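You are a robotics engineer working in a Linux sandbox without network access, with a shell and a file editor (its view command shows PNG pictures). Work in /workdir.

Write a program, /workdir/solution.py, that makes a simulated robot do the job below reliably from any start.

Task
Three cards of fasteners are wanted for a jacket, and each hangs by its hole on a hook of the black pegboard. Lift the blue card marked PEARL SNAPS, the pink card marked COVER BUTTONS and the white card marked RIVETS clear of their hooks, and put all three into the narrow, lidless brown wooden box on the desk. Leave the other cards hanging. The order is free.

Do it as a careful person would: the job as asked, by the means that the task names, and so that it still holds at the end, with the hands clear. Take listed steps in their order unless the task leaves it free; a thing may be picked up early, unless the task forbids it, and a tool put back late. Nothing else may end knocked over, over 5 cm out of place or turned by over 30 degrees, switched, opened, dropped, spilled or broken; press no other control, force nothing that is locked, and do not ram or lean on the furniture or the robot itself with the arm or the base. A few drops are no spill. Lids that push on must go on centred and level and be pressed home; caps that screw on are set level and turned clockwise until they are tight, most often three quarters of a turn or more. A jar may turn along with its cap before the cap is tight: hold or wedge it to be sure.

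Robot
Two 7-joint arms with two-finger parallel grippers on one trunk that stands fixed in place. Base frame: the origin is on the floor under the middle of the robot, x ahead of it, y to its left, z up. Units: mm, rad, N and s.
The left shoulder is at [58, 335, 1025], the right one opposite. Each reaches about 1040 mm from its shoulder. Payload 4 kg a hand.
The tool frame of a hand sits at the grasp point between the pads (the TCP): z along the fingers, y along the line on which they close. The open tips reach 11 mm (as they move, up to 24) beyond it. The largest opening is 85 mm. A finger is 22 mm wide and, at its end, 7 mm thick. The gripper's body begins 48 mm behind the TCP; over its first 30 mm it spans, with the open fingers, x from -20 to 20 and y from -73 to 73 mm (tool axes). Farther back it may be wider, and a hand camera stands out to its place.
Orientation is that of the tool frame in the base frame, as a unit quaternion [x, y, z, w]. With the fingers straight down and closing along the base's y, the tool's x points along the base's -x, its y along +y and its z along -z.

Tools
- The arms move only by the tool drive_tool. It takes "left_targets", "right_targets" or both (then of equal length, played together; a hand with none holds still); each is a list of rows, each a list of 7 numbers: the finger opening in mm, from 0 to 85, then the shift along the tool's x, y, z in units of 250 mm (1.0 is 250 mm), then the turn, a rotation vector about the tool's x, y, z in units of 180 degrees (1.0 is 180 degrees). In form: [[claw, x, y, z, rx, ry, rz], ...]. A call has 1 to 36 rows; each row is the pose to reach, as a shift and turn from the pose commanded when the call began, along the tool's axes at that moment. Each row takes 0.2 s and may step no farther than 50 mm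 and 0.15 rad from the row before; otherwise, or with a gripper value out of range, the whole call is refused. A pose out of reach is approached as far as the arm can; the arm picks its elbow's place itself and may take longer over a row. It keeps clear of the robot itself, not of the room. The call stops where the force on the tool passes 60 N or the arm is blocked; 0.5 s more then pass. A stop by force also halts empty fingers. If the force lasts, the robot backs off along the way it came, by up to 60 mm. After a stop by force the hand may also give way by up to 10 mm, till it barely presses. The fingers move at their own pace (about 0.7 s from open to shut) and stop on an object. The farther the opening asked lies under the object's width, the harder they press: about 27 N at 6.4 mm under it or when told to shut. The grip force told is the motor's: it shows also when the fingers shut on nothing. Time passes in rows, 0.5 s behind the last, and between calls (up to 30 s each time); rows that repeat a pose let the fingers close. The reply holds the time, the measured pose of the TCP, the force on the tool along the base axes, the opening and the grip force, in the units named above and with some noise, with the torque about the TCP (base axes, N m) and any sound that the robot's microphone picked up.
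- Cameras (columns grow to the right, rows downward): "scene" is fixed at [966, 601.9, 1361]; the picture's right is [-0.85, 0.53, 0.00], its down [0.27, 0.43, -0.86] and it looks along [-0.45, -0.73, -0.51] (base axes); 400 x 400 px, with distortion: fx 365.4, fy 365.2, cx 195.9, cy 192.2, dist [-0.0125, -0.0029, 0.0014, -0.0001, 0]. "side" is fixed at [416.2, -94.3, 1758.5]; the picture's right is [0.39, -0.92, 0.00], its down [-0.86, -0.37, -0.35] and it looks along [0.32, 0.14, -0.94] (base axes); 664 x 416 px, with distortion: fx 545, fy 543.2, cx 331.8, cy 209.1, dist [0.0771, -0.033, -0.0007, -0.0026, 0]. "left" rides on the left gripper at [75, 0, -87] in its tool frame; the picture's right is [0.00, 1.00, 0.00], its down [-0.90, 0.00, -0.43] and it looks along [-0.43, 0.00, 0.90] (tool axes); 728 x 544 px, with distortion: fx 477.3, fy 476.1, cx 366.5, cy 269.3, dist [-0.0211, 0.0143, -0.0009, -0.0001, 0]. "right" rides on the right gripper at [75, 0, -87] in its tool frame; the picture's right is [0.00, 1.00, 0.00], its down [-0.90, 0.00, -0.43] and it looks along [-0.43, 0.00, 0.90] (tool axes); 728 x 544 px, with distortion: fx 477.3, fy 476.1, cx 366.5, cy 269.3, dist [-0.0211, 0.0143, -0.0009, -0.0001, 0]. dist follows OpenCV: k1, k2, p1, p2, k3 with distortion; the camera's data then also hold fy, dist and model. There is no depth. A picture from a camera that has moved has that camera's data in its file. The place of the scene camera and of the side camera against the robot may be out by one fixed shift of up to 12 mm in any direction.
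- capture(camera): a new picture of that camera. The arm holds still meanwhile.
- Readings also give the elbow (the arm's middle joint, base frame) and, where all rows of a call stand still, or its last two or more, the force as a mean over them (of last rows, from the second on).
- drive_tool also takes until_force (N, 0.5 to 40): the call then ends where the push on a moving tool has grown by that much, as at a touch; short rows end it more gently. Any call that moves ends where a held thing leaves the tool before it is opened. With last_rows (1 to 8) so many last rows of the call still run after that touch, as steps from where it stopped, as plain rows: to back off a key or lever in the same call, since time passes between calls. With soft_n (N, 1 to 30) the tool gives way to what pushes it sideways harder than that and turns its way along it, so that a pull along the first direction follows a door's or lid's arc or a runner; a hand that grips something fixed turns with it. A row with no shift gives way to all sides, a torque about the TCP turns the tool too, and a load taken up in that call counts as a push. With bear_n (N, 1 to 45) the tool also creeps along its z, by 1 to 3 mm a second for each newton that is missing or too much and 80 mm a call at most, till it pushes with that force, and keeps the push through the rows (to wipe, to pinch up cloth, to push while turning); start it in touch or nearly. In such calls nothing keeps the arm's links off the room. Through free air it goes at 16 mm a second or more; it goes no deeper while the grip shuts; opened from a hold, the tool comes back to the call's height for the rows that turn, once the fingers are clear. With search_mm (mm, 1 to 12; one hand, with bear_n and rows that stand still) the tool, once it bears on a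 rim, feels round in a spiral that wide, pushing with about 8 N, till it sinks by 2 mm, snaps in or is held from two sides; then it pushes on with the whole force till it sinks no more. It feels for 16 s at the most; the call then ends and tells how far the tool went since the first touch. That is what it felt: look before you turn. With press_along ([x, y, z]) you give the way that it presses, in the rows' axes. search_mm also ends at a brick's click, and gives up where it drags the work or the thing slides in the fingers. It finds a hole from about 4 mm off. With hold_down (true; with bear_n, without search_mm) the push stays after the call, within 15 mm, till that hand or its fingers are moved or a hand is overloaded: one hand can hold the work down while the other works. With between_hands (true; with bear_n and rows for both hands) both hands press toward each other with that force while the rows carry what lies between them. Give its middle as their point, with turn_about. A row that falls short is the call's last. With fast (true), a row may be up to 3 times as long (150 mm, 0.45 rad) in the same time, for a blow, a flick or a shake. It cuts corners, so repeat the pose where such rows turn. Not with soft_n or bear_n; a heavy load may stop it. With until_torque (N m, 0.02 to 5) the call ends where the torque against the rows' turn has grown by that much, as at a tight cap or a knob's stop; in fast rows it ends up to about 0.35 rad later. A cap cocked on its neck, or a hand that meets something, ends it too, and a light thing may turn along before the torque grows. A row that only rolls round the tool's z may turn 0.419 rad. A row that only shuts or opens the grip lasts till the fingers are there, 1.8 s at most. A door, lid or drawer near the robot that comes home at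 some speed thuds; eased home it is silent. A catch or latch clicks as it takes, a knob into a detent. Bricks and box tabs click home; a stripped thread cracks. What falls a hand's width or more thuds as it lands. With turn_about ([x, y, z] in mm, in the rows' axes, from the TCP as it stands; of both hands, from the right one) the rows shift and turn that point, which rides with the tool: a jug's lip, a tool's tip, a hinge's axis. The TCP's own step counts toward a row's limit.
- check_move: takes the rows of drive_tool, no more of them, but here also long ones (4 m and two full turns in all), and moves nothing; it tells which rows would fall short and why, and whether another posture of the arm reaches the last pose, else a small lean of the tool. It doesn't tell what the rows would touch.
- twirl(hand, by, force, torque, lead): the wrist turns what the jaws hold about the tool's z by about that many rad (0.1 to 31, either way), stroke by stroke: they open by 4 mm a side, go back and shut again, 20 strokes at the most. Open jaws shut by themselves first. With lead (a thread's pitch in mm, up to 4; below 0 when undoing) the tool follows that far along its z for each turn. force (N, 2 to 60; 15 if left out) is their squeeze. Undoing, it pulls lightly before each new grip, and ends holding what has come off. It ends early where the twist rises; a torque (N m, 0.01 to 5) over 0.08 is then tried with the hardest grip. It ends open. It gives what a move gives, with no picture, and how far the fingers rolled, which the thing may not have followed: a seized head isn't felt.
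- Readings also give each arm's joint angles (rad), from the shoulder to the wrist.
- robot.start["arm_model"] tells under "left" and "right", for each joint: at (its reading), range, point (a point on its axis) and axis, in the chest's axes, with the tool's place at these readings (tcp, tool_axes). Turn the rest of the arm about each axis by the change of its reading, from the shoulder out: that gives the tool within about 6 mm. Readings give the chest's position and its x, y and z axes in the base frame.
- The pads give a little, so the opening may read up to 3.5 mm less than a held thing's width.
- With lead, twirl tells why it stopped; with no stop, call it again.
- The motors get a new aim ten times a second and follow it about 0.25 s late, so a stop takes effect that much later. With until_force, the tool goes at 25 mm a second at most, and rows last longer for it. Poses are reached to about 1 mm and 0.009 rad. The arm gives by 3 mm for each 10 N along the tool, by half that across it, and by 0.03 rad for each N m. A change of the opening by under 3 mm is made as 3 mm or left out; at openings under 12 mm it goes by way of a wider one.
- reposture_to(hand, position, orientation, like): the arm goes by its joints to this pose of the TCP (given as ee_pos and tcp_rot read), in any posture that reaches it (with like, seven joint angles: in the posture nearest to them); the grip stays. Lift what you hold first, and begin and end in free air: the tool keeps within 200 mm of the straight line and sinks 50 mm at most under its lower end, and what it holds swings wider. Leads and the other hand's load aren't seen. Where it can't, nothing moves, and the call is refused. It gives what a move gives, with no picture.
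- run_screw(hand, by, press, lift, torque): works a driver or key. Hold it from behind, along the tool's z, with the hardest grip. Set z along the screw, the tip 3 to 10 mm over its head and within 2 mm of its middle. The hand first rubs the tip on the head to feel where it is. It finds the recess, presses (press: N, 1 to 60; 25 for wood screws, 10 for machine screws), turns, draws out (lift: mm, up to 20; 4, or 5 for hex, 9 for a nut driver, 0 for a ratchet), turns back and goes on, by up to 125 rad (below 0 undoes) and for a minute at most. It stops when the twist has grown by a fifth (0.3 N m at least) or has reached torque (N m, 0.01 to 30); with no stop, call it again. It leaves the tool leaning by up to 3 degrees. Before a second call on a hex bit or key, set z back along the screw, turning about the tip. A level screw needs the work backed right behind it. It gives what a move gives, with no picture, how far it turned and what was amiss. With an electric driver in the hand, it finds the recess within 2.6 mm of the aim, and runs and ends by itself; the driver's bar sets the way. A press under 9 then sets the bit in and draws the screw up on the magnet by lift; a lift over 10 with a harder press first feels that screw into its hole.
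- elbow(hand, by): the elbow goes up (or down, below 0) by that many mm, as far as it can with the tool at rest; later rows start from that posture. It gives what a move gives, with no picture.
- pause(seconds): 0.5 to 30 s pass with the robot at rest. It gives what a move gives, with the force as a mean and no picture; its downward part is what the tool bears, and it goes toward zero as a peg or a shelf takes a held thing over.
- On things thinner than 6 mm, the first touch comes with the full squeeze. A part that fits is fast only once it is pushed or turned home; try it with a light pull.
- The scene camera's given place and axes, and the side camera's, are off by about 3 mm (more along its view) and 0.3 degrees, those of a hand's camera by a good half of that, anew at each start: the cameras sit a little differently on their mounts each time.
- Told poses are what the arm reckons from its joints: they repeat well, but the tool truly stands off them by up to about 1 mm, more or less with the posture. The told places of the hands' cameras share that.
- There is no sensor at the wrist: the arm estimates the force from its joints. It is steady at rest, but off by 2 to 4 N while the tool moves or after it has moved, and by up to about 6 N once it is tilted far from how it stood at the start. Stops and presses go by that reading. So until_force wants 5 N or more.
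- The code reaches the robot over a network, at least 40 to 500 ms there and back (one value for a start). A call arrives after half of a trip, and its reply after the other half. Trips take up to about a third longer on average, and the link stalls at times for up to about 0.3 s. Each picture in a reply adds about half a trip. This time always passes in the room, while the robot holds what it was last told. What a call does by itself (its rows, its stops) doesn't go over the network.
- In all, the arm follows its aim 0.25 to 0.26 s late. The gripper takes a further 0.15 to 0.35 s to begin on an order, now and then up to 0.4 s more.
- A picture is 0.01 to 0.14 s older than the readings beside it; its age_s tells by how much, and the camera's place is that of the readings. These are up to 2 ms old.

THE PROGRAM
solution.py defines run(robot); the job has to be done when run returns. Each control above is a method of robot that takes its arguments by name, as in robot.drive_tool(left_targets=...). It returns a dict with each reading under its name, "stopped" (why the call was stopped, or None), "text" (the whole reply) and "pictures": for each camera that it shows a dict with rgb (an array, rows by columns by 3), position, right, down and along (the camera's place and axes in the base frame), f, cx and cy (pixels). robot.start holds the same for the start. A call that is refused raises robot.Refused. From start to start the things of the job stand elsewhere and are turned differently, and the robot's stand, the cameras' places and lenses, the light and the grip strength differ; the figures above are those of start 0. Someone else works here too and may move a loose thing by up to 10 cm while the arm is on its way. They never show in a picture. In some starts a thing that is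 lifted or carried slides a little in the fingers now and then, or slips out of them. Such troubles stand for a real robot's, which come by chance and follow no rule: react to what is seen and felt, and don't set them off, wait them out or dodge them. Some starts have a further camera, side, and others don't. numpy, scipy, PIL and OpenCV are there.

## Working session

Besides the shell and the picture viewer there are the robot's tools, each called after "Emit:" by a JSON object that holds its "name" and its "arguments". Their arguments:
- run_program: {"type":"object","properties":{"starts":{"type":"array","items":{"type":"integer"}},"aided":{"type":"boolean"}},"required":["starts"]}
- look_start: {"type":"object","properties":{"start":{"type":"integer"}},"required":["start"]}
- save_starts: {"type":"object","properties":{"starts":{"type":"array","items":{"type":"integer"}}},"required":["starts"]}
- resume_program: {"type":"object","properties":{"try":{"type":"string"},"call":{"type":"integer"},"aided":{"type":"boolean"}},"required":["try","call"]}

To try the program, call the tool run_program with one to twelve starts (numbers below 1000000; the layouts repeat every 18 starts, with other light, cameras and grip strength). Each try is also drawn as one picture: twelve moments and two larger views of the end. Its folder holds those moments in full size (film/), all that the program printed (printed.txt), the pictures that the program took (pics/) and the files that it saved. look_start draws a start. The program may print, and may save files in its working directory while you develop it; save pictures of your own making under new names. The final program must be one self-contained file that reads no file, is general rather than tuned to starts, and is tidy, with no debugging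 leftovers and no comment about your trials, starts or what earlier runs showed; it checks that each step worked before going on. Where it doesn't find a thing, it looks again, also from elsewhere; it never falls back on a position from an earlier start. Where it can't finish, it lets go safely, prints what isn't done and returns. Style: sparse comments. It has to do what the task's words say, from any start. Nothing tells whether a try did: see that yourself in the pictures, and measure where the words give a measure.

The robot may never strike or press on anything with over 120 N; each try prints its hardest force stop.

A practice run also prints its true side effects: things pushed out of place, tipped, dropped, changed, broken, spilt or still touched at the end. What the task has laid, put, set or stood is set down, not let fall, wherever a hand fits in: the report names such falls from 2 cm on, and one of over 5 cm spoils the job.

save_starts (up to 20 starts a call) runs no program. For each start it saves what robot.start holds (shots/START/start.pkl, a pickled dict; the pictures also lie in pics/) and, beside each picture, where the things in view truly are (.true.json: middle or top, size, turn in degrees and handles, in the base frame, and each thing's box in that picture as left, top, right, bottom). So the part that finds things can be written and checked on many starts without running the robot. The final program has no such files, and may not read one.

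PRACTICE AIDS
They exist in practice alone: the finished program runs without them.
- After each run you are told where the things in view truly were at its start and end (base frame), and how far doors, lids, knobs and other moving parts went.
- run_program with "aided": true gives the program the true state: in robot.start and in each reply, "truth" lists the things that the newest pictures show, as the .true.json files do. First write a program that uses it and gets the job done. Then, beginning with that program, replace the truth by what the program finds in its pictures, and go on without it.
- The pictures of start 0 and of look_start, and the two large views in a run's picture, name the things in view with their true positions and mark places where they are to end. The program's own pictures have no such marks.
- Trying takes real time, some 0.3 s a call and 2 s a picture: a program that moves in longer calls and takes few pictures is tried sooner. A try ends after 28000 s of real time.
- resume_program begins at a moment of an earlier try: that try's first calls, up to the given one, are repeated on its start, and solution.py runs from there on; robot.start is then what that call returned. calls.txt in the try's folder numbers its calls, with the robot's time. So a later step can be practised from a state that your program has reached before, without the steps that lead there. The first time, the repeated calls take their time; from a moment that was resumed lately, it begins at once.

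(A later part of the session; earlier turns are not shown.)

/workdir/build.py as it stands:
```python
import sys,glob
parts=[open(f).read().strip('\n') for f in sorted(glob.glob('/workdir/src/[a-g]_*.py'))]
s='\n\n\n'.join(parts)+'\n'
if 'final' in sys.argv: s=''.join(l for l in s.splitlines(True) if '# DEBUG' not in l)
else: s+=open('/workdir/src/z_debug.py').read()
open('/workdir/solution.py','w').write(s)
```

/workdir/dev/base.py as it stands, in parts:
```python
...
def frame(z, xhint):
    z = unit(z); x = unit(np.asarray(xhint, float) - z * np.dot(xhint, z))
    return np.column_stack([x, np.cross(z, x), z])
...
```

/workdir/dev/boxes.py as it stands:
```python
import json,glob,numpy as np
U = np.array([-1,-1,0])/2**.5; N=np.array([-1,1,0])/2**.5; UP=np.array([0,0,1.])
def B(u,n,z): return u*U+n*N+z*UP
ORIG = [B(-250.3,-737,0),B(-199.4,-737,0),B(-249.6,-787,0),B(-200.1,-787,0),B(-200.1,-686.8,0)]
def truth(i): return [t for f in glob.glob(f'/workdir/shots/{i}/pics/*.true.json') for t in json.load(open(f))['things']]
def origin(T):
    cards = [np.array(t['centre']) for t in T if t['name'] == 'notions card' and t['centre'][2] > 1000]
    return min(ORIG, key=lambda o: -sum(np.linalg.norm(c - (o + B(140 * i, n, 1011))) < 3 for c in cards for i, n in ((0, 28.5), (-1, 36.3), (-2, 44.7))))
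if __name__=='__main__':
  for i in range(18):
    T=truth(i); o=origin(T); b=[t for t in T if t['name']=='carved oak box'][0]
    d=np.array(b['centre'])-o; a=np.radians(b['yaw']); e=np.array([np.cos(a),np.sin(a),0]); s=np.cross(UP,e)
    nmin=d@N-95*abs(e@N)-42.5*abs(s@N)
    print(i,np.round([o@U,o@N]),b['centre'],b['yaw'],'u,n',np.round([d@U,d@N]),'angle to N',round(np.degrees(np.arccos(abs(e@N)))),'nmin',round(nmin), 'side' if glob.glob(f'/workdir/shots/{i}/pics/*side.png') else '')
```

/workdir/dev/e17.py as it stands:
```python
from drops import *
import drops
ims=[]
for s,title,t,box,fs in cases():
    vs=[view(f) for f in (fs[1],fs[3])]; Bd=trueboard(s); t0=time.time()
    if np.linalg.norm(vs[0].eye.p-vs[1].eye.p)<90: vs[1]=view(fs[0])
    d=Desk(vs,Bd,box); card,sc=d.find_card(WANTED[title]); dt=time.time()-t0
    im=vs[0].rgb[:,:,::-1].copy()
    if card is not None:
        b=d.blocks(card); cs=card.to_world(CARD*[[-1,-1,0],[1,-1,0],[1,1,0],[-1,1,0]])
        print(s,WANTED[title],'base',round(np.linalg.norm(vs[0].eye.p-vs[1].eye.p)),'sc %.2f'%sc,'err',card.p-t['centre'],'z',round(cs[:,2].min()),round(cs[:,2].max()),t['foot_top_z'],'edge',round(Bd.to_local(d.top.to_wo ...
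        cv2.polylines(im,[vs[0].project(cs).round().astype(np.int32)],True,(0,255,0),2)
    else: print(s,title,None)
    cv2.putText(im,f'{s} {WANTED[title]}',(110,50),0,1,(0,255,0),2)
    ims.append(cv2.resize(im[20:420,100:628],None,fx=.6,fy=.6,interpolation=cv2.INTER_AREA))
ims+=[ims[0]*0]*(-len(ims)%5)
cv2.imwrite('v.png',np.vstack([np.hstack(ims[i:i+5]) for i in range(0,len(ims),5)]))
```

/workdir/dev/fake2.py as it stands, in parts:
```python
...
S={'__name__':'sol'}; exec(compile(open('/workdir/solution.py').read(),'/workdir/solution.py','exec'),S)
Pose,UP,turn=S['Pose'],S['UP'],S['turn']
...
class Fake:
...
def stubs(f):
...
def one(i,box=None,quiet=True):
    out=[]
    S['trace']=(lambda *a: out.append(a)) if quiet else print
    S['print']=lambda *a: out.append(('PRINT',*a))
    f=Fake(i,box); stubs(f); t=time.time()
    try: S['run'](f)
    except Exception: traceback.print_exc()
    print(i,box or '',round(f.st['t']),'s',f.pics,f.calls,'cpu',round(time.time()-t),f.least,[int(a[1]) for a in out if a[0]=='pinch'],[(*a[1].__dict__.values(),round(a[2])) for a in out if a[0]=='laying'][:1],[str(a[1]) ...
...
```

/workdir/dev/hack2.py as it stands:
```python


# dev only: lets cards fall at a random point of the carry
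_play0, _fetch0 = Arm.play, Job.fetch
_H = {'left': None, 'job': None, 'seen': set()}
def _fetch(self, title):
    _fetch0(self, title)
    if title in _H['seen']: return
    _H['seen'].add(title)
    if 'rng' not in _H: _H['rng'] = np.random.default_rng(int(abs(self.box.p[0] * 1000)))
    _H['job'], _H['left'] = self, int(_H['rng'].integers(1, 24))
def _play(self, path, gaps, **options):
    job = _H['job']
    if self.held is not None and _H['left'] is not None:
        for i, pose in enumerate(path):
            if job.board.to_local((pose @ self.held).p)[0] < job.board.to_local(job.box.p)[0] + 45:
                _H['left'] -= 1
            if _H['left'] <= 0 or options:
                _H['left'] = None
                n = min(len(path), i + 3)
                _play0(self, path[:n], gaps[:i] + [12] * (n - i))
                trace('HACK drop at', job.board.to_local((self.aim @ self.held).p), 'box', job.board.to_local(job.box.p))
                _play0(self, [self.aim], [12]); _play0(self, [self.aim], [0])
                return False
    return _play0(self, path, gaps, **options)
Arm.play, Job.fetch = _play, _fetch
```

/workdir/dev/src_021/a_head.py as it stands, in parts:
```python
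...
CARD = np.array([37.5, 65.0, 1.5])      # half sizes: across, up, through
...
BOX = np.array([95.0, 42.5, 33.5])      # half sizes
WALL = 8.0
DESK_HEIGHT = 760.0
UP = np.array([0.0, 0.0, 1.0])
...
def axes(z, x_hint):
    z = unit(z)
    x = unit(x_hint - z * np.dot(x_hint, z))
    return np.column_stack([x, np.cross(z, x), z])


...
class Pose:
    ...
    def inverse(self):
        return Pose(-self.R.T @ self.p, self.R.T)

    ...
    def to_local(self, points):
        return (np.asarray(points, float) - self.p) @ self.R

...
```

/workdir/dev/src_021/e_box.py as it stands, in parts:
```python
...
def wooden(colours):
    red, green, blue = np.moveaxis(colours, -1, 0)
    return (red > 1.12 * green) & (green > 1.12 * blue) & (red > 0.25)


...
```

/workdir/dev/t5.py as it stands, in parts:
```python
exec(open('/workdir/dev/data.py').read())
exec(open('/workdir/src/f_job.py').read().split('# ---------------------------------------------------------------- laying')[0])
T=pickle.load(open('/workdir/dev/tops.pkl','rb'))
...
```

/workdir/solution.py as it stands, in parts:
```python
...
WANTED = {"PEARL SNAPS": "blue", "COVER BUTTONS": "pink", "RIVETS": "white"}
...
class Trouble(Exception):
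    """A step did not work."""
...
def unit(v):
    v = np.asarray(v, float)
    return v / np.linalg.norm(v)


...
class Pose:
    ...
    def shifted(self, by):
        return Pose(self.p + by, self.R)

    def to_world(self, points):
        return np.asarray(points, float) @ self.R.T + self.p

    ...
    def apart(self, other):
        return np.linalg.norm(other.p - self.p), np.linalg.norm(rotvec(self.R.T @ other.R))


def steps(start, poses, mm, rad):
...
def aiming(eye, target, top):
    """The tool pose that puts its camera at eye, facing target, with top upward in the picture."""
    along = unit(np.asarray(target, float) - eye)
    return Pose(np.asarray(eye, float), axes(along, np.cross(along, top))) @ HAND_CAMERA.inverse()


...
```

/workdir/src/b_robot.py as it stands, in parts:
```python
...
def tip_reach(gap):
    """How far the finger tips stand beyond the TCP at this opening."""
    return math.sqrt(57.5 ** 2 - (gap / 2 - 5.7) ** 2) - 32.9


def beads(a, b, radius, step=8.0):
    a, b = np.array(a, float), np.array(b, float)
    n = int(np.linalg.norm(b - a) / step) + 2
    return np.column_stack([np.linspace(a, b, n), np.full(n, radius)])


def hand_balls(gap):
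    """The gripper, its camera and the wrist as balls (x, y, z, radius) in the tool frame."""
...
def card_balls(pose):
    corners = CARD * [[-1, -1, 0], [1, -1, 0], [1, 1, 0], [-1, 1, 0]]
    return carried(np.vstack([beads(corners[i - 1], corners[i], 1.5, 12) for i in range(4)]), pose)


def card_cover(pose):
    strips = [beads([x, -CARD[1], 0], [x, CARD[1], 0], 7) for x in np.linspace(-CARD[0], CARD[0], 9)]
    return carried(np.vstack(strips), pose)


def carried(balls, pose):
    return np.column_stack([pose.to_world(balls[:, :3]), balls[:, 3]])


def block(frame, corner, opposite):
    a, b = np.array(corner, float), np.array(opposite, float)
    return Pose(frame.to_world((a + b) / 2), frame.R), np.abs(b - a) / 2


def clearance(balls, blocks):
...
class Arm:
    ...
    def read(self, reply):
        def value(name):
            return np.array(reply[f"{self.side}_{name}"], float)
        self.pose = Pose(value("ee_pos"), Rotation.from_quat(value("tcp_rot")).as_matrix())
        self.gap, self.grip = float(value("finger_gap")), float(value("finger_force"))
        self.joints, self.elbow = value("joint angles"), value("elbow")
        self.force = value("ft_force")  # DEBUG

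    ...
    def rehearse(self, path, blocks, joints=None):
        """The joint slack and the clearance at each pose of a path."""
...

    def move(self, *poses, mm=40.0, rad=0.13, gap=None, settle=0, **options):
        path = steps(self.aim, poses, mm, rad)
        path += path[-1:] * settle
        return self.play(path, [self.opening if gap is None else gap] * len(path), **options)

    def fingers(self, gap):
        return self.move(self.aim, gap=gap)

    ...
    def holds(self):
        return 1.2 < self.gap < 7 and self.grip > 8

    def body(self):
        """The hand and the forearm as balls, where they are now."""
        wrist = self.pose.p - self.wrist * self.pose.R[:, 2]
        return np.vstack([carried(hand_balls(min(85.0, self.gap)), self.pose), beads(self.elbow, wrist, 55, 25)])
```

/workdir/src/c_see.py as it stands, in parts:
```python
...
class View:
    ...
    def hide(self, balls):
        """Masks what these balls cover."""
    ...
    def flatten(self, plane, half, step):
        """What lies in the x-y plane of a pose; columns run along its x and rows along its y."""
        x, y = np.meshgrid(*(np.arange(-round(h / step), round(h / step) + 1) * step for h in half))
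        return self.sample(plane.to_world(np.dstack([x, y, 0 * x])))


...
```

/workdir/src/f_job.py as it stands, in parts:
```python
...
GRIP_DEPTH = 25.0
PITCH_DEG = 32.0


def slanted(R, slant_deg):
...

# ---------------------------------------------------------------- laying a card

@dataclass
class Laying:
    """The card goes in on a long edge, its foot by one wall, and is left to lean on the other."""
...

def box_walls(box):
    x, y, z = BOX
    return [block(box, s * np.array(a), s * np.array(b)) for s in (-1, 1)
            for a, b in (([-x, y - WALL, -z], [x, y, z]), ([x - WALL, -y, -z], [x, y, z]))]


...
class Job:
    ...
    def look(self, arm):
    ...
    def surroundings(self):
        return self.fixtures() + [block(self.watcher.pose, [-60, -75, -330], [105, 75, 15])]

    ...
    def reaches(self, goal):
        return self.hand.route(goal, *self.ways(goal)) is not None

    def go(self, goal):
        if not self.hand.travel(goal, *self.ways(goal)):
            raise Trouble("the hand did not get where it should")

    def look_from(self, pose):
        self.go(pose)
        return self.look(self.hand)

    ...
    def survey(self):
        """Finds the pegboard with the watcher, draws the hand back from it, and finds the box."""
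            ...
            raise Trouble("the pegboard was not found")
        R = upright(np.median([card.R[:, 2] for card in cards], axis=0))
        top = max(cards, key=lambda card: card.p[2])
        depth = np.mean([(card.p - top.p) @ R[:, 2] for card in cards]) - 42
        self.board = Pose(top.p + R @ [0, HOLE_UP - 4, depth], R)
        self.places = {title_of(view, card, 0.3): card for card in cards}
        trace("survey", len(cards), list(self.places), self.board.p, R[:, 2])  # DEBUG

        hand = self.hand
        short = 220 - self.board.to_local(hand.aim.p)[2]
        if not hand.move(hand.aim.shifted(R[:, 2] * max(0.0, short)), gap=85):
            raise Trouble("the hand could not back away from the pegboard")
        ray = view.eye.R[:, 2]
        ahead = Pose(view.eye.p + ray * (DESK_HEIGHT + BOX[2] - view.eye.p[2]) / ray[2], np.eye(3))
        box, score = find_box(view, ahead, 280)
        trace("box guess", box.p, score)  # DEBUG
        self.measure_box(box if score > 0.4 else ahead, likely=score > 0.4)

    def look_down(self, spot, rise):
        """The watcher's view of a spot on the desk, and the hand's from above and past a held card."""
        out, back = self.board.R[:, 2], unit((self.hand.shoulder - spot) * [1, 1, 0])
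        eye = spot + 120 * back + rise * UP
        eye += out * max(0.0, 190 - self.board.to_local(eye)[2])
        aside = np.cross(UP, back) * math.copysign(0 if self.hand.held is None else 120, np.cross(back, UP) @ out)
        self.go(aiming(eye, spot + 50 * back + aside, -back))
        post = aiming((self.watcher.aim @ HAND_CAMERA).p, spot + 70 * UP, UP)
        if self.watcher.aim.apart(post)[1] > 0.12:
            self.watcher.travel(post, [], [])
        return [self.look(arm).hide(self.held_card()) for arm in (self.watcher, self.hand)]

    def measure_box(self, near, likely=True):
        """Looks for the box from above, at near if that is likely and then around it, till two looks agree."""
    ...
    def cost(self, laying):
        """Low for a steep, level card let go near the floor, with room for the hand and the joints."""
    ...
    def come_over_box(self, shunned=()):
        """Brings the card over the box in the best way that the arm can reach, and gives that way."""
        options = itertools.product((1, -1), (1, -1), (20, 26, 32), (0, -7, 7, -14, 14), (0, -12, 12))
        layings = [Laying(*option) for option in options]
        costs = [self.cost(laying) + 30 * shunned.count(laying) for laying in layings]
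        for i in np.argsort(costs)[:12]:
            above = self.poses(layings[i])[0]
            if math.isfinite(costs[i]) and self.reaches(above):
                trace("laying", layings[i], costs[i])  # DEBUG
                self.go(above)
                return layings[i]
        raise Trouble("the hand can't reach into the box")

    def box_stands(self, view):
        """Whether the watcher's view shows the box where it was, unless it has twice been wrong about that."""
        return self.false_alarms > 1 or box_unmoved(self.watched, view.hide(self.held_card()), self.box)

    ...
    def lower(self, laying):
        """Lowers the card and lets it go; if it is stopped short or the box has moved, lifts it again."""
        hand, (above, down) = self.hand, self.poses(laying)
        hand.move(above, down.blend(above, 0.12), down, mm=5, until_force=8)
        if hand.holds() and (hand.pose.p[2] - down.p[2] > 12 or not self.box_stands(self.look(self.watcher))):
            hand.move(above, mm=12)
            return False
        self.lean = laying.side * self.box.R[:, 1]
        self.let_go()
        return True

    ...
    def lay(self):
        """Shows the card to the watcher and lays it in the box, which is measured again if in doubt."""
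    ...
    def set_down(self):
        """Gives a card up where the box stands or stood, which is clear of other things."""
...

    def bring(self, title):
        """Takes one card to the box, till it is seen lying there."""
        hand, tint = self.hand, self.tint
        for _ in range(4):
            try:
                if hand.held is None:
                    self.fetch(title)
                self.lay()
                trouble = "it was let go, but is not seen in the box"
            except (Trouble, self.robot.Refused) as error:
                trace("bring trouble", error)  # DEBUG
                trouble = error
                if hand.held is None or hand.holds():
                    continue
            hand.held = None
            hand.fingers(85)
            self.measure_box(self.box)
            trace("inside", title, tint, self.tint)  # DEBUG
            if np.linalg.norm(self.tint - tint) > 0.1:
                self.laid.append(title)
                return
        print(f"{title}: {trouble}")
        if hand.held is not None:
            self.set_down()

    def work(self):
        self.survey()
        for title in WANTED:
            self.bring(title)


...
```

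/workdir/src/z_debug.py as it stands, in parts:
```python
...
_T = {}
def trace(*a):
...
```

View /workdir/dev/v.png

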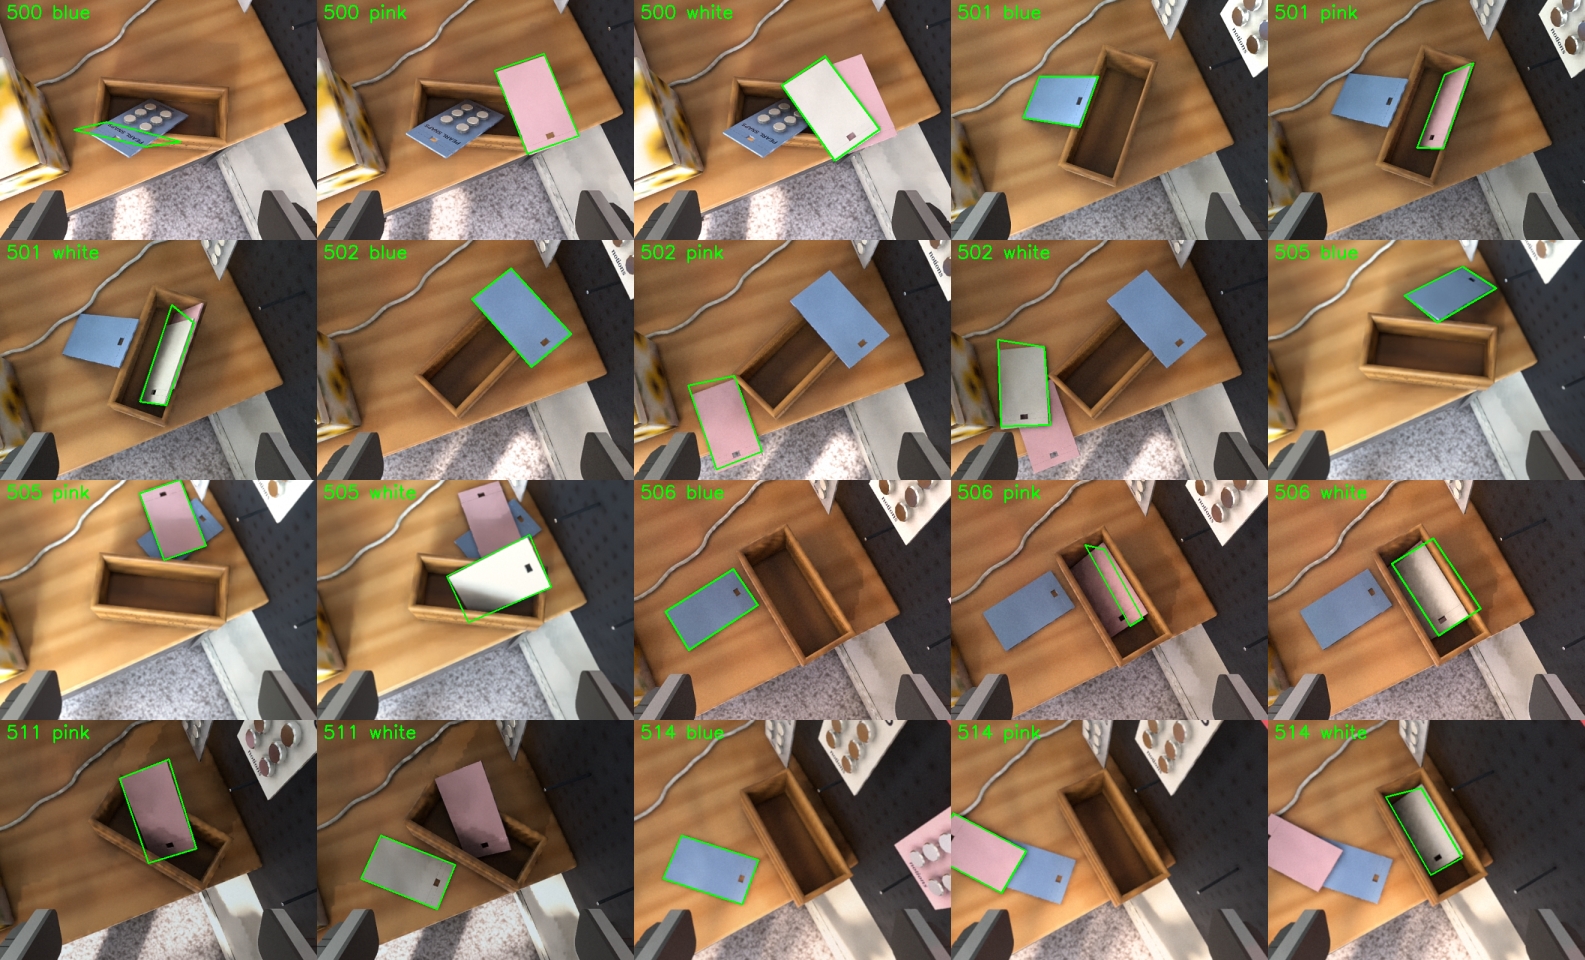

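```bash
cd /workdir && cat > src/e_fallen.py <<'EOF'
# ---------------------------------------------------------------- a card that has fallen

class Desk:
    """Views from above, laid flat on the desk: x runs to the right along the pegboard, y towards it."""

    HALF, STEP = np.array([320, 280]), 2

    def __init__(self, views, board, box):
        right, _, out = board.R.T
        middle = box.p + out * (self.HALF[1] - board.to_local(box.p)[2])
        self.top = Pose(middle + UP * (DESK_HEIGHT - middle[2]), axes(UP, right))
        self.views, self.box = views, self.top.inverse() @ box
        self.eyes = [self.top.to_local(view.eye.p) for view in views]
        self.x, self.y = (np.arange(-half, half + 1, self.STEP) for half in self.HALF)
        wood = wooden(self.images()).mean(axis=(0, 1))
        self.edge = self.x[np.argmin(np.gradient(cv2.GaussianBlur(wood, (1, 7), 1.2).ravel()))]

    def images(self):
        return np.array([view.flatten(self.top, self.HALF, self.STEP) for view in self.views])

    def blocks(self, card):
        """The desk, and what stands on it where the bare wood beyond the box ends."""
        box = carried(beads([-75, 0, 0], [75, 0, 0], 58), self.top @ self.box)
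        for view in self.views:
            view.hide(card_cover(card)).hide(box)
        strip = self.images()[:, :, (self.edge - 190 < self.x) & (self.x < self.edge - 70)]
        covered = (~np.isnan(strip[..., 0]) & ~wooden(strip)).any(axis=0).mean(axis=1) > 0.2
        end = max(self.y[covered & (self.y < self.box.p[1])], default=self.y[0])
        return [block(self.top, [-2000, -2000, low], [self.edge, far, high])
                for low, far, high in ((-500, 2000, 0), (0, end, 140))]

    def votes(self, image, colour):
        """1 where the image has this colour, -1 on wood and in the dark, and 0 where it doesn't tell."""
        red, green, blue = np.moveaxis(image, -1, 0)
        card = (blue > 0.75 * green) & (red + blue > 0.8)
        name = np.select([blue > 1.03 * red, red + blue > 2.19 * green], ["blue", "pink"], "white")
        votes = np.select([np.isnan(red) | (self.x > self.edge), card], [0, name == colour], -1)
        return cv2.GaussianBlur(votes.astype(np.float32), (0, 0), 2)

    def in_sight(self, points, eye):
        """Which points the box's walls don't hide from the eye."""
        points, eye = self.box.to_local(points), self.box.to_local(eye)
        below = np.maximum(BOX[2] - points[..., 2:], 0)
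        to_rim = (eye - points)[..., :2] * below / (eye[2] - points[..., 2:])
        beyond = np.array([(np.abs(points[..., :2] + t * to_rim) - BOX[:2]).max(axis=-1) for t in (0, 0.5, 1)])
        return (below[..., 0] == 0) | (beyond > 0).all(axis=0) | (beyond < -WALL).all(axis=0)

    def unrest(self, points):
        """How far a card with these points floats over the desk or the box, or cuts into them."""
        local = self.box.to_local(points)
        beyond = (np.abs(local[..., :2]) - BOX[:2]).max(axis=-1)
        in_wall = np.minimum(WALL / 2 - np.abs(beyond + WALL / 2), BOX[2] - local[..., 2])
        low = (points[..., 2] - WALL * (beyond < 0)).min(axis=1)
        on_rim = points[..., 2].min(axis=1) - 2 * BOX[2]
        return np.minimum(np.abs(low - 3), np.abs(on_rim - 2)) + np.maximum(in_wall, 0).sum(axis=1)

    def find_card(self, colour):
        """The pose in which a card best covers this colour in all views, and how well, up to 1."""
        votes = [self.votes(image, colour) for image in self.images()]
        grid = (np.indices((9, 14, 1)).reshape(3, -1).T - [4, 6.5, 0]) * 2 * CARD / [7, 12, 1]
        inset = (CARD - np.abs(grid))[:, :2].min(axis=1)
        weights = np.select([inset < 0, inset < 10], [-1, 1], 0.4)

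        def scores(places, turns):
            points = grid @ turns.as_matrix().transpose(0, 2, 1) + places[:, None]
            total = 0
            for eye, vote in zip(self.eyes, votes):
                flat = (eye + (points - eye) * eye[2] / (eye[2] - points[..., 2:]))[..., :2]
                shown = cv2.remap(vote, np.float32((flat + self.HALF) / self.STEP), None, cv2.INTER_LINEAR)
                total += np.where(self.in_sight(points, eye), shown * weights, HID * np.abs(weights)).sum(axis=1)
            return total / len(votes) / np.abs(weights).sum() - UNREST * self.unrest(points[:, inset > 0])

        rng, n = np.random.default_rng(0), 6000
        rows, columns = np.nonzero(cv2.erode(votes[0], np.ones((5, 5))) > 0.4)
        if not len(rows):
            return None, 0.0
        spots = np.column_stack([self.x[columns], self.y[rows], 0 * rows])[rng.integers(len(rows), size=n)]
        places = spots + (self.eyes[0] - spots) * rng.uniform(0, 2.2 * BOX[2], (n, 1)) / self.eyes[0][2]
        turns = Rotation.from_euler("ZXZ", rng.random((n, 3)) ** [1, 2, 1] * [360, 80, 180], degrees=True)
        for size in np.geomspace(14, 0.4, 36):
            parents = np.tile(np.argsort(-scores(places, turns))[:40], 15)
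            kicks = rng.normal(0, size, (len(parents), 6)) * np.linspace(0, 1, len(parents))[:, None]
            places, turns = places[parents] + kicks[:, :3], Rotation.from_rotvec(kicks[:, 3:] / 45) * turns[parents]
        return self.top @ Pose(places[0], turns[0].as_matrix()), scores(places[:1], turns[:1])[0]
HID, UNREST = 0.3, 0.004
EOF
cd dev && python3 e17.py
```

```text
500 blue base 480 sc 0.59 err [-0.4  0.2 -0.7] z 770 867 [768.0, 869.0] edge -189 end 328 1.7 s
500 pink base 479 sc 0.68 err [0.5 3.9 2.7] z 827 834 [827.0, 830.0] edge -189 end 328 1.6 s
500 white base 478 sc 0.57 err [1.1 3.2 0.3] z 829 834 [830.0, 833.0] edge -189 end 328 1.7 s
501 blue base 470 sc 0.82 err [ 0.9 -0.2  3.5] z 761 844 [760.0, 838.0] edge -192 end 338 1.7 s
501 pink base 469 sc 0.67 err [  29.5 -113.5    9.6] z 769 840 [760.0, 831.0] edge -192 end 196 1.7 s
501 white base 470 sc 0.61 err [-23.4   3.5   3.2] z 770 839 [768.0, 834.0] edge -192 end 196 1.7 s
502 blue base 445 sc 0.80 err [ 3.1 -0.8  1.6] z 827 832 [827.0, 830.0] edge -189 end 344 1.7 s
502 pink base 445 sc 0.50 err [10.8 -0.8 17. ] z 760 795 [760.0, 763.0] edge -189 end 350 1.6 s
502 white base 445 sc 0.56 err [  9.4 -10.   24.3] z 760 817 [760.0, 769.0] edge -189 end 352 1.7 s
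505 blue base 100 sc 0.72 err [ 3.9  1.1 -6.7] z 761 818 [760.0, 832.0] edge -189 end 426 1.6 s
505 pink base 96 sc 0.56 err [19.3 21.6  6.5] z 762 773 [760.0, 763.0] edge -189 end 424 1.7 s
505 white base 98 sc 0.72 err [-123.2  -53.5   73.3] z 824 850 [763.0, 766.0] edge -189 end 420 1.7 s
506 blue base 115 sc 0.85 err [0.6 0.8 6.4] z 762 772 [760.0, 763.0] edge -190 end 428 1.7 s
506 pink base 111 sc 0.73 err [ 0.5 -1.6  9.5] z 767 822 [768.0, 803.0] edge -190 end 210 1.7 s
506 white base 111 sc 0.74 err [-2.4  3.5  8.4] z 772 822 [771.0, 806.0] edge -190 end 208 1.7 s
511 pink base 114 sc 0.79 err [ 1.  -0.6 -0.3] z 767 867 [768.0, 866.0] edge -190 end 420 1.7 s
511 white base 113 sc 0.85 err [-0.3 -0.8  7. ] z 762 774 [760.0, 763.0] edge -190 end 412 1.8 s
514 blue base 121 sc 0.84 err [ 0.  -1.6  4.2] z 763 768 [760.0, 763.0] edge -187 end 426 1.7 s
514 pink base 122 sc 0.74 err [ 0.2 -3.1  4.3] z 762 779 [763.0, 769.0] edge -187 end 160 1.7 s
514 white base 124 sc 0.66 err [-3.8 -1.6  8. ] z 769 817 [768.0, 803.0] edge -187 end 160 1.8 s
```

View /workdir/dev/v.png

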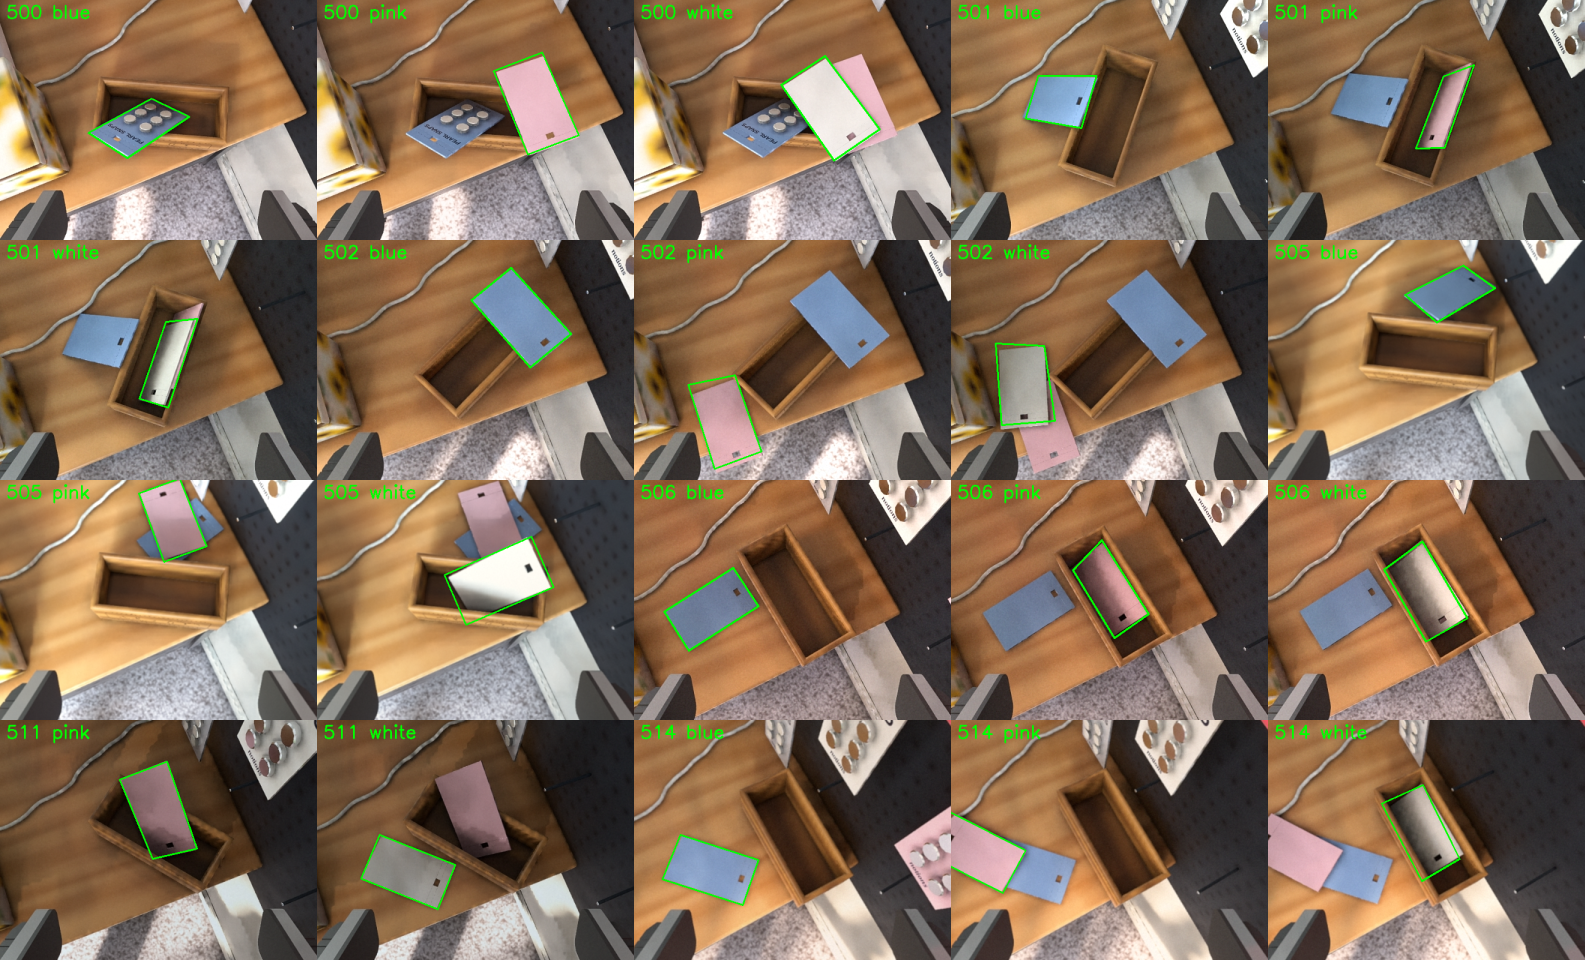

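```bash
cd /workdir && python3 - <<'EOF'
def sub(f,a,b):
    s=open(f).read(); assert s.count(a)==1,(f,a,s.count(a)); open(f,'w').write(s.replace(a,b))
J='/workdir/src/f_job.py'
sub(J,'''# ---------------------------------------------------------------- laying a card

@dataclass''','''def regrips(card):
    """Pinches near the long edges of a loose card: the tool's pose, and the card's pose in the tool frame."""
    flips = [np.eye(3)] + [turn(axis, 180) for axis in np.eye(3)]
    for depth, along, deg in itertools.product((20, 14), (0, -18, 18, -36, 36, -52, 52), (32, -32, 15, -15, 48, -48)):
        way = turn(UP, deg) @ [-1, 0, 0]
        grip = Pose([CARD[0] - depth, along, 0] - way * tip_reach(3), axes(way, np.cross(UP, way)))
        for flip in flips:
            yield Pose(card.p, card.R @ flip) @ grip, grip.inverse()


# ---------------------------------------------------------------- laying a card

@dataclass''')
sub(J,'''def box_walls(box):''','''LAYINGS = [Laying(*way) for way in itertools.product((1, -1), (1, -1), (20, 26, 32), (0, -7, 7, -14, 14), (0, -12, 12))]


def box_walls(box):''')
sub(J,'''        options = itertools.product((1, -1), (1, -1), (20, 26, 32), (0, -7, 7, -14, 14), (0, -12, 12))
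        layings = [Laying(*option) for option in options]
        costs = [self.cost(laying) + 30 * shunned.count(laying) for laying in layings]
        for i in np.argsort(costs)[:12]:
            above = self.poses(layings[i])[0]
            if math.isfinite(costs[i]) and self.reaches(above):
                trace("laying", layings[i], costs[i])  # DEBUG
                self.go(above)
                return layings[i]
''','''        costs = [self.cost(laying) + 30 * shunned.count(laying) for laying in LAYINGS]
        for i in np.argsort(costs)[:12]:
            above = self.poses(LAYINGS[i])[0]
            if math.isfinite(costs[i]) and self.reaches(above):
                trace("laying", LAYINGS[i], costs[i])  # DEBUG
                self.go(above)
                return LAYINGS[i]
''')
sub(J,'''    def look_down(self, spot, rise):
        """The watcher's view of a spot on the desk, and the hand's from above and past a held card."""
''','''    def overhead(self, spot, rise):
        """Where the hand sees a spot on the desk from above, and past a held card."""
''')
sub(J,'''        self.go(aiming(eye, spot + 50 * back + aside, -back))
''','''        return aiming(eye, spot + 50 * back + aside, -back)

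    def look_down(self, spot, rise):
        """The watcher's view and the hand's of a spot on the desk."""
        self.go(self.overhead(spot, rise))
''')
sub(J,'''        hand = self.hand
        if not hand.holds():
            raise Trouble("it slipped out of the fingers")
        view''','''        hand = self.hand
        hand.check_hold()
        view''')
sub(J,'''        if hand.holds() and (hand.pose.p[2] - down.p[2] > 12 or not self.box_stands(self.look(self.watcher))):
            hand.move(above, mm=12)
            return False
''','''        if not hand.holds() or hand.pose.p[2] - down.p[2] > 12 or not self.box_stands(self.look(self.watcher)):
            hand.move(above, mm=12)
            hand.check_hold()
            return False
''')
sub('/workdir/src/b_robot.py','''    def body(self):''','''    def check_hold(self):
        if not self.holds():
            raise Trouble("it slipped out of the fingers")

    def body(self):''')
sub('/workdir/src/b_robot.py','''gap=None, settle=0, **options):
        path = steps(self.aim, poses, mm, rad)
        path += path[-1:] * settle
''','''gap=None, **options):
        path = steps(self.aim, poses, mm, rad)
''')
s=open(J).read(); i=s.index('    def bring(self, title):'); j=s.index('    def work(self):')
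s=s[:i]+'''    # ---- picking up a fallen card

    def find_fallen(self, title):
        """Looks down from three places, and then from higher up; gives the card's pose, or None, and the desk."""
        x, y, _ = self.board.to_local(self.box.p)
        for rise in (340, 450):
            poses = [self.overhead(self.board.to_world([x + aside, y, out]), rise)
                     for aside, out in ((0, 130), (-130, 220), (0, 330))]
            views = [self.look_from(pose) for pose in poses if self.reaches(pose)]
            if len(views) > 1:
                desk = Desk(views, self.board, self.box)
                card, score = desk.find_card(WANTED[title])
                trace("fallen", len(views), score, card and self.board.to_local(card.p), card and card.R[:, 2], fallen_error(self, card))  # DEBUG
                if score > 0.4:
                    return card, desk
        return None, None

    def can_follow(self, path, blocks):
        found = self.hand.rehearse(steps(path[0], path, 25, 0.3), blocks)
        return all(slack > 0.08 and room > 3 for slack, room in found) and self.reaches(path[0])

    def can_lay(self, held):
        self.hand.held = held
        possible = any(math.isfinite(self.cost(laying)) for laying in LAYINGS[::3])
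        self.hand.held = None
        return possible

    def plan_regrip(self, card, blocks):
        """The way in to the roomiest pinch on a loose card and the card's pose in the tool frame, or None."""
        balls = hand_balls(REGRIP_GAP)
        rooms = [(min(clearance(carried(balls, tool), blocks), 6), tool, held) for tool, held in regrips(card)]
        for room, tool, held in sorted(rooms, key=lambda option: -option[0]):
            back = tool.shifted(-45 * tool.R[:, 2])
            path = [back.shifted(UP * max(20, DESK_HEIGHT + 200 - back.p[2])), back, tool]
            if room > 3 and self.can_follow(path, blocks) and self.can_lay(held):
                return path, held
        return None

    def plan_slide(self, card, desk, blocks):
        """The tool's way over and onto a flat card, and with it to the desk's edge, where it can be pinched."""
        x, y, _ = desk.top.to_local(card.p)
        standing = blocks[1:]
        need = min(4, clearance(card_balls(card), standing) - 2)
        away = unit((card.p - self.hand.shoulder) * [1, 1, 0])
        tools = [axes(turn(UP, yaw) @ away * lean - UP, turn(UP, roll) @ away) for lean in (0.3, 0.6)
                 for yaw in (0, -40, 40) for roll in (180, 135, 225, 90, 270, 0)]
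        for end in sorted(desk.y[::10], key=lambda end: abs(end - y)):
            for via in ([], [(x, end)], [(x - 60, y), (x - 60, end)]):
                track = [card] + [Pose(desk.top.to_world([*at, CARD[2]]), card.R) for at in via + [(desk.edge - 12, end)]]
                if any(clearance(card_balls(pose), standing) < need for pose in steps(card, track, 10, 1)):
                    continue
                for R in tools:
                    path = [Pose(pose.p - 12 * desk.top.R[:, 0] + 14 * UP - R[:, 2] * tip_reach(0), R) for pose in track]
                    path.insert(0, path[0].shifted(130 * UP))
                    if self.can_follow(path, blocks):
                        if self.plan_regrip(track[-1], blocks):
                            return path
                        break
        raise Trouble("it has fallen where it can't be picked up")

    def slide(self, path):
        """Presses the shut finger tips lightly on the card and draws it along the desk."""
        hand, (above, over, *onward) = self.hand, path
        self.go(above)
        hand.fingers(0)
        if hand.move(over, mm=15, until_force=12) and not hand.move(over.shifted(-20 * UP), mm=2, until_force=6):
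            track = [hand.aim] * 3 + [hand.aim.shifted((pose.p - over.p) * [1, 1, 0]) for pose in onward]
            hand.move(*track, mm=10, bear_n=10, press_along=(-UP @ over.R).tolist())
        hand.move(hand.aim.shifted(15 * UP), hand.aim.shifted(140 * UP), mm=20)

    def retrieve(self, title):
        """Pinches a card that has fallen beside the box or onto it; one that lies flat is slid to the edge first."""
        hand = self.hand
        for _ in range(3):
            hand.fingers(85)
            card, desk = self.find_fallen(title)
            if card is None:
                return
            inside = self.box.to_local(card.p)
            if np.all(np.abs(inside) < BOX - 15):
                self.lean = -card.R[:, 2] * np.sign(card.R[2, 2])
                return
            flat = card.p[2] < DESK_HEIGHT + 12
            if flat:
                card = Pose(card.p + UP * (DESK_HEIGHT + CARD[2] - card.p[2]), axes(UP, card.R[:, 0]))
            blocks = desk.blocks(card) + [block(self.box, -BOX, BOX)] + self.surroundings()
            hand.fingers(REGRIP_GAP)
            plan = self.plan_regrip(card, blocks)
            trace("regrip", plan and plan[1].inverse().p, plan and plan[1].inverse().R[:, 2], desk.edge, self.board.to_local(blocks[1][0].p)[2] - blocks[1][1][1])  # DEBUG
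            if plan:
                return self.regrip(*plan)
            if not flat:
                break
            self.slide(self.plan_slide(card, desk, blocks))
        raise Trouble("it has fallen where it can't be picked up")

    def regrip(self, path, held):
        hand, (above, back, tool) = self.hand, path
        self.go(above)
        if hand.move(back, tool, mm=5, until_force=10) and hand.fingers(0) and hand.holds():
            hand.held = held
            hand.move(hand.aim.shifted(20 * UP), mm=5)
            hand.move(hand.aim.shifted(UP * (DESK_HEIGHT + 200 - hand.aim.p[2])), mm=25)
            return
        hand.fingers(REGRIP_GAP)
        hand.move(*([back] if hand.aim.apart(tool)[0] < 45 else []), above, mm=12)
        raise Trouble("it has fallen, and the fingers missed it")

    # ---- the whole

    def bring(self, title):
        """Takes one card to the box, from its hook or from where it has fallen, till it is seen lying there."""
        hand, tint, hanging = self.hand, self.tint, True
        for attempt in range(6):
            try:
                if hand.held is None:
                    (self.fetch if hanging and attempt < 4 else self.retrieve)(title)
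                if hand.held is not None:
                    hanging = False
                    self.lay()
                hand.fingers(85)
                self.measure_box(self.box)
                trace("inside", title, tint, self.tint)  # DEBUG
                if np.linalg.norm(self.tint - tint) > 0.1:
                    self.laid.append(title)
                    return
                trouble = "it is not seen in the box or on the desk"
            except (Trouble, self.robot.Refused) as error:
                trace("bring trouble", error)  # DEBUG
                trouble = error
                if not hand.holds():
                    hand.held = None
        print(f"{title}: {trouble}")
        if hand.held is not None:
            self.set_down()

'''+s[j:]
s=s.replace("PITCH_DEG = 32.0\n","PITCH_DEG = 32.0\nREGRIP_GAP = 20.0\n")
open(J,'w').write(s)
open('/workdir/src/z_debug.py','a').write('''def fallen_error(job, card):
    if card is None or not _T['cards']: return ''
    t = min((t for t in _T['all'] if t['name'] == 'notions card'), key=lambda t: np.linalg.norm(t['centre'] - card.p))
    z = card.to_world(CARD * [[-1, -1, 0], [1, -1, 0], [1, 1, 0], [-1, 1, 0]])[:, 2]
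    return 'err', (card.p - t['centre']) @ job.board.R, round(z.min()), round(z.max()), t['foot_top_z']
''')
EOF
python3 build.py final && python3 dev/lint.py; python3 build.py && cat dev/hack2.py >> solution.py && sed -i 's/^HID, UNREST = .*/HID, UNREST = 0.3, 0.004/' solution.py && cp solution.py /tmp/s.py && python3 build.py && python3 dev/fake2.py q 7 10; cp /tmp/s.py solution.py
```

```text
unused var finger_outline _eye
long 1255 122
long 1259 121
1353 lines False False
7  7 s 1 4 cpu 0 {'elb': 500, 'sew': 232, 'mach': 88, 'board': 414, 'tray': 331, 'nb': 463, 'slack': 0.23} [] [] []
10  7 s 1 4 cpu 0 {'elb': 500, 'sew': 181, 'mach': 91, 'board': 451, 'tray': 368, 'nb': 483, 'slack': 0.22} [] [] []Traceback (most recent call last):
  File "/workdir/dev/fake2.py", line 54, in one
    try: S['run'](f)
         ~~~~~~~~^^^
  File "/workdir/solution.py", line 1367, in run
    job.work()
    ~~~~~~~~^^
  File "/workdir/solution.py", line 1359, in work
    self.survey()
    ~~~~~~~~~~~^^
  File "/workdir/solution.py", line 973, in survey
    view = self.look(watcher)
  File "/workdir/solution.py", line 923, in look
    note_truth(self, reply)  # DEBUG
    ~~~~~~~~~~^^^^^^^^^^^^^
  File "/workdir/solution.py", line 1383, in note_truth
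    import json; print(json.dumps({'cam': list(reply['pictures']), 'truth': _T['all']}, default=lambda o: np.asarray(o).tolist()), file=open('truth.jsonl', 'a'))
                 ~~~~~^^^^^^^^^^^^^^^^^^^^^^^^^^^^^^^^^^^^^^^^^^^^^^^^^^^^^^^^^^^^^^^^^^^^^^^^^^^^^^^^^^^^^^^^^^^^^^^^^^^^^^^^^^^^^^^^^^^^^^^^^^^^^^^^^^^^^^^^^^^
TypeError: one.<locals>.<lambda>() got an unexpected keyword argument 'file'
Traceback (most recent call last):
  File "/workdir/dev/fake2.py", line 54, in one
    try: S['run'](f)
         ~~~~~~~~^^^
  File "/workdir/solution.py", line 1367, in run
    job.work()
    ~~~~~~~~^^
  File "/workdir/solution.py", line 1359, in work
    self.survey()
    ~~~~~~~~~~~^^
  File "/workdir/solution.py", line 973, in survey
    view = self.look(watcher)
  File "/workdir/solution.py", line 923, in look
    note_truth(self, reply)  # DEBUG
    ~~~~~~~~~~^^^^^^^^^^^^^
  File "/workdir/solution.py", line 1383, in note_truth
    import json; print(json.dumps({'cam': list(reply['pictures']), 'truth': _T['all']}, default=lambda o: np.asarray(o).tolist()), file=open('truth.jsonl', 'a'))
                 ~~~~~^^^^^^^^^^^^^^^^^^^^^^^^^^^^^^^^^^^^^^^^^^^^^^^^^^^^^^^^^^^^^^^^^^^^^^^^^^^^^^^^^^^^^^^^^^^^^^^^^^^^^^^^^^^^^^^^^^^^^^^^^^^^^^^^^^^^^^^^^^^
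TypeError: one.<locals>.<lambda>() got an unexpected keyword argument 'file'
```

```bash
cd /workdir && sed -i "s/S\['print'\]=lambda \*a: out/S['print']=lambda *a,**k: k or out/" dev/fake2.py && python3 build.py && cat > dev/fake3.py <<'EOF'
# offline: can the planners recover a card from random resting places?
from fake2 import *
import types
block,axes,CARD,BOX=S['block'],S['axes'],S['CARD'],S['BOX']
def case(i,rng,kind):
    out=[]; S['trace']=lambda *a: out.append(a); S['print']=lambda *a,**k: k or out.append(('PRINT',*a))
    f=Fake(i); stubs(f); b=f.board.to_local(f.box.p)
    sew=f.things['sew']
    while True:
        if kind=='flat':
            card=Pose(f.board.to_world([b[0]+rng.normal(0,55),761.5,rng.uniform(50,400)]),turn(UP,rng.uniform(0,360)))
            if f.board.to_local(card.p)[0]<-195 and S['clearance'](S['card_balls'](card),[block(f.box,-BOX,BOX)]+sew+f.things['board'])>1: break
        elif kind=='rim':
            card=Pose(f.box.to_world([rng.uniform(-75,75),rng.uniform(-25,25),35]),turn(UP,rng.uniform(0,360))); break
        else:
            s=rng.choice([-1,1]); R=f.box.R@turn(UP,90-90*s+rng.normal(0,8))@turn([1,0,0],41)
            card=Pose(f.box.to_world([rng.uniform(-45,45),s*14.5,17.5+rng.uniform(0,3)]),R); break
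    st={'card':card,'n':0}
    J=S['Job']
    class J2(J):
        def find_fallen(s,title):
            x,y,_=s.board.to_local(s.box.p)
            ps=[s.overhead(s.board.to_world([x+a,y,o]),340) for a,o in ((0,130),(-130,220),(0,330))]
            st['views']=len([s.look_from(p) for p in ps if s.reaches(p)])
            top=Pose(f.board.to_world([b[0],760,280]),axes(UP,U))
            d=types.SimpleNamespace(top=top,edge=-190-b[0],y=np.arange(-280,281,2))
            d.blocks=lambda c:[block(top,[-2000,-2000,lo],[d.edge,far,hi]) for lo,far,hi in ((-500,2000,0),(0,280-402,140))]
            return st['card'],d
        def slide(s,path):
            J.slide(s,path); st['n']=len(path)-2; st['card']=st['card'].shifted(path[-1].p-path[1].p)
    job=J2(f); t=time.time()
    move=job.hand.move
    job.hand.move=lambda *p,**k: move(p[0].shifted(8*UP),mm=2) and False if k.get('until_force')==6 else move(*p,**k)
    try:
        job.survey(); job.retrieve('RIVETS'); res='ok' if job.hand.held is not None else 'in'
        if res=='ok': job.lay()
    except S['Trouble'] as e: res=str(e)[-22:]
    g=[a for a in out if a[0]=='regrip'][-1:]; l=[a for a in out if a[0]=='laying']
    c=f.board.to_local(card.p)
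    print(i,kind,'box',round(b[0]),round(b[2]),'card',round(c[0]),round(c[2]),res,'v',st.get('views'),'legs',st['n'],g and g[0][1] is not None and np.round(g[0][1][:2]),l and round(l[0][2]),'cpu',round(time.time()-t),{k:f.least[k] for k in ('sew','mach','slack')},flush=True)
rng=np.random.default_rng(int(sys.argv[2]))
for k in range(int(sys.argv[3])): case(int(rng.integers(18)),rng,sys.argv[1])
EOF
cd dev && (python3 fake3.py flat 1 14 > /tmp/a.txt 2>&1 & (python3 fake3.py rim 1 6; python3 fake3.py stand 1 6) > /tmp/b.txt 2>&1; wait); cat /tmp/a.txt /tmp/b.txt | cut -c1-170
```

```text
8 flat box -264 276 card -219 100 ok v 3 legs 0 [ 47. -42.] 34 cpu 3 {'sew': 130, 'mach': 91, 'slack': 0.1}
9 flat box -271 284 card -260 124 ok v 3 legs 1 [ 34. -54.] 68 cpu 5 {'sew': -13, 'mach': 100, 'slack': 0.2}
5 flat box -264 217 card -206 87 ok v 3 legs 1 [ 40. -70.] 66 cpu 8 {'sew': 43, 'mach': 60, 'slack': 0.09}
1 flat box -267 166 card -384 269  it can't be picked up v 3 legs 0 False [] cpu 2 {'sew': 130, 'mach': 91, 'slack': 0.23}
10 flat box -269 91 card -302 275 ok v 3 legs 1 [ 38. -49.] 90 cpu 5 {'sew': 27, 'mach': 87, 'slack': 0.08}
9 flat box -271 284 card -268 100  it can't be picked up v 3 legs 0 False [] cpu 46 {'sew': 126, 'mach': 104, 'slack': 0.27}
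17 flat box -286 151 card -252 333  it can't be picked up v 3 legs 0 False [] cpu 3 {'sew': 129, 'mach': 88, 'slack': 0.25}
4 flat box -314 187 card -259 314 ok v 3 legs 1 [ 38. -23.] 39 cpu 6 {'sew': 18, 'mach': 70, 'slack': 0.1}
11 flat box -270 204 card -347 51  it can't be picked up v 3 legs 0 False [] cpu 8 {'sew': 129, 'mach': 91, 'slack': 0.26}
2 flat box -282 151 card -206 274 ok v 3 legs 0 [ 38. -23.] 50 cpu 5 {'sew': 81, 'mach': 104, 'slack': 0.16}
6 flat box -250 192 card -375 233  it can't be picked up v 3 legs 0 False [] cpu 2 {'sew': 135, 'mach': 91, 'slack': 0.26}
1 flat box -267 166 card -221 334 ok v 3 legs 0 [ 38. -65.] 54 cpu 3 {'sew': 54, 'mach': 91, 'slack': 0.09}
3 flat box -274 243 card -345 65  it can't be picked up v 3 legs 0 False [] cpu 7 {'sew': 125, 'mach': 104, 'slack': 0.24}
11 flat box -270 204 card -219 355 ok v 3 legs 0 [ 38. -65.] 52 cpu 3 {'sew': 14, 'mach': 91, 'slack': 0.25}
8 rim box -264 276 card -299 337  it can't be picked up v 3 legs 0 False [] cpu 2 {'sew': 130, 'mach': 91, 'slack': 0.25}
9 rim box -271 284 card -287 260  it can't be picked up v 3 legs 0 False [] cpu 1 {'sew': 126, 'mach': 104, 'slack': 0.27}
4 rim box -314 187 card -339 184  it can't be picked up v 3 legs 0 False [] cpu 1 {'sew': 120, 'mach': 91, 'slack': 0.24}
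7 rim box -288 144 card -298 141  it can't be picked up v 3 legs 0 False [] cpu 1 {'sew': 129, 'mach': 88, 'slack': 0.23}
2 rim box -282 151 card -276 132  it can't be picked up v 3 legs 0 False [] cpu 1 {'sew': 124, 'mach': 104, 'slack': 0.16}
5 rim box -264 217 card -291 180  it can't be picked up v 3 legs 0 False [] cpu 1 {'sew': 135, 'mach': 60, 'slack': 0.2}
8 stand box -264 276 card -242 249  it can't be picked up v 3 legs 0 False [] cpu 1 {'sew': 130, 'mach': 91, 'slack': 0.25}
4 stand box -314 187 card -340 207  it can't be picked up v 3 legs 0 False [] cpu 2 {'sew': 120, 'mach': 91, 'slack': 0.24}
11 stand box -270 204 card -287 182  it can't be picked up v 3 legs 0 False [] cpu 1 {'sew': 129, 'mach': 91, 'slack': 0.26}
14 stand box -269 237 card -265 259 ot get where it should v 3 legs 0 [34. 70.] [] cpu 2 {'sew': 126, 'mach': 104, 'slack': 0.24}
17 stand box -286 151 card -289 121 in v 3 legs 0 [] [] cpu 1 {'sew': 129, 'mach': 88, 'slack': 0.25}
0 stand box -326 271 card -340 273  it can't be picked up v 3 legs 0 False [] cpu 2 {'sew': 118, 'mach': 91, 'slack': 0.16}
```

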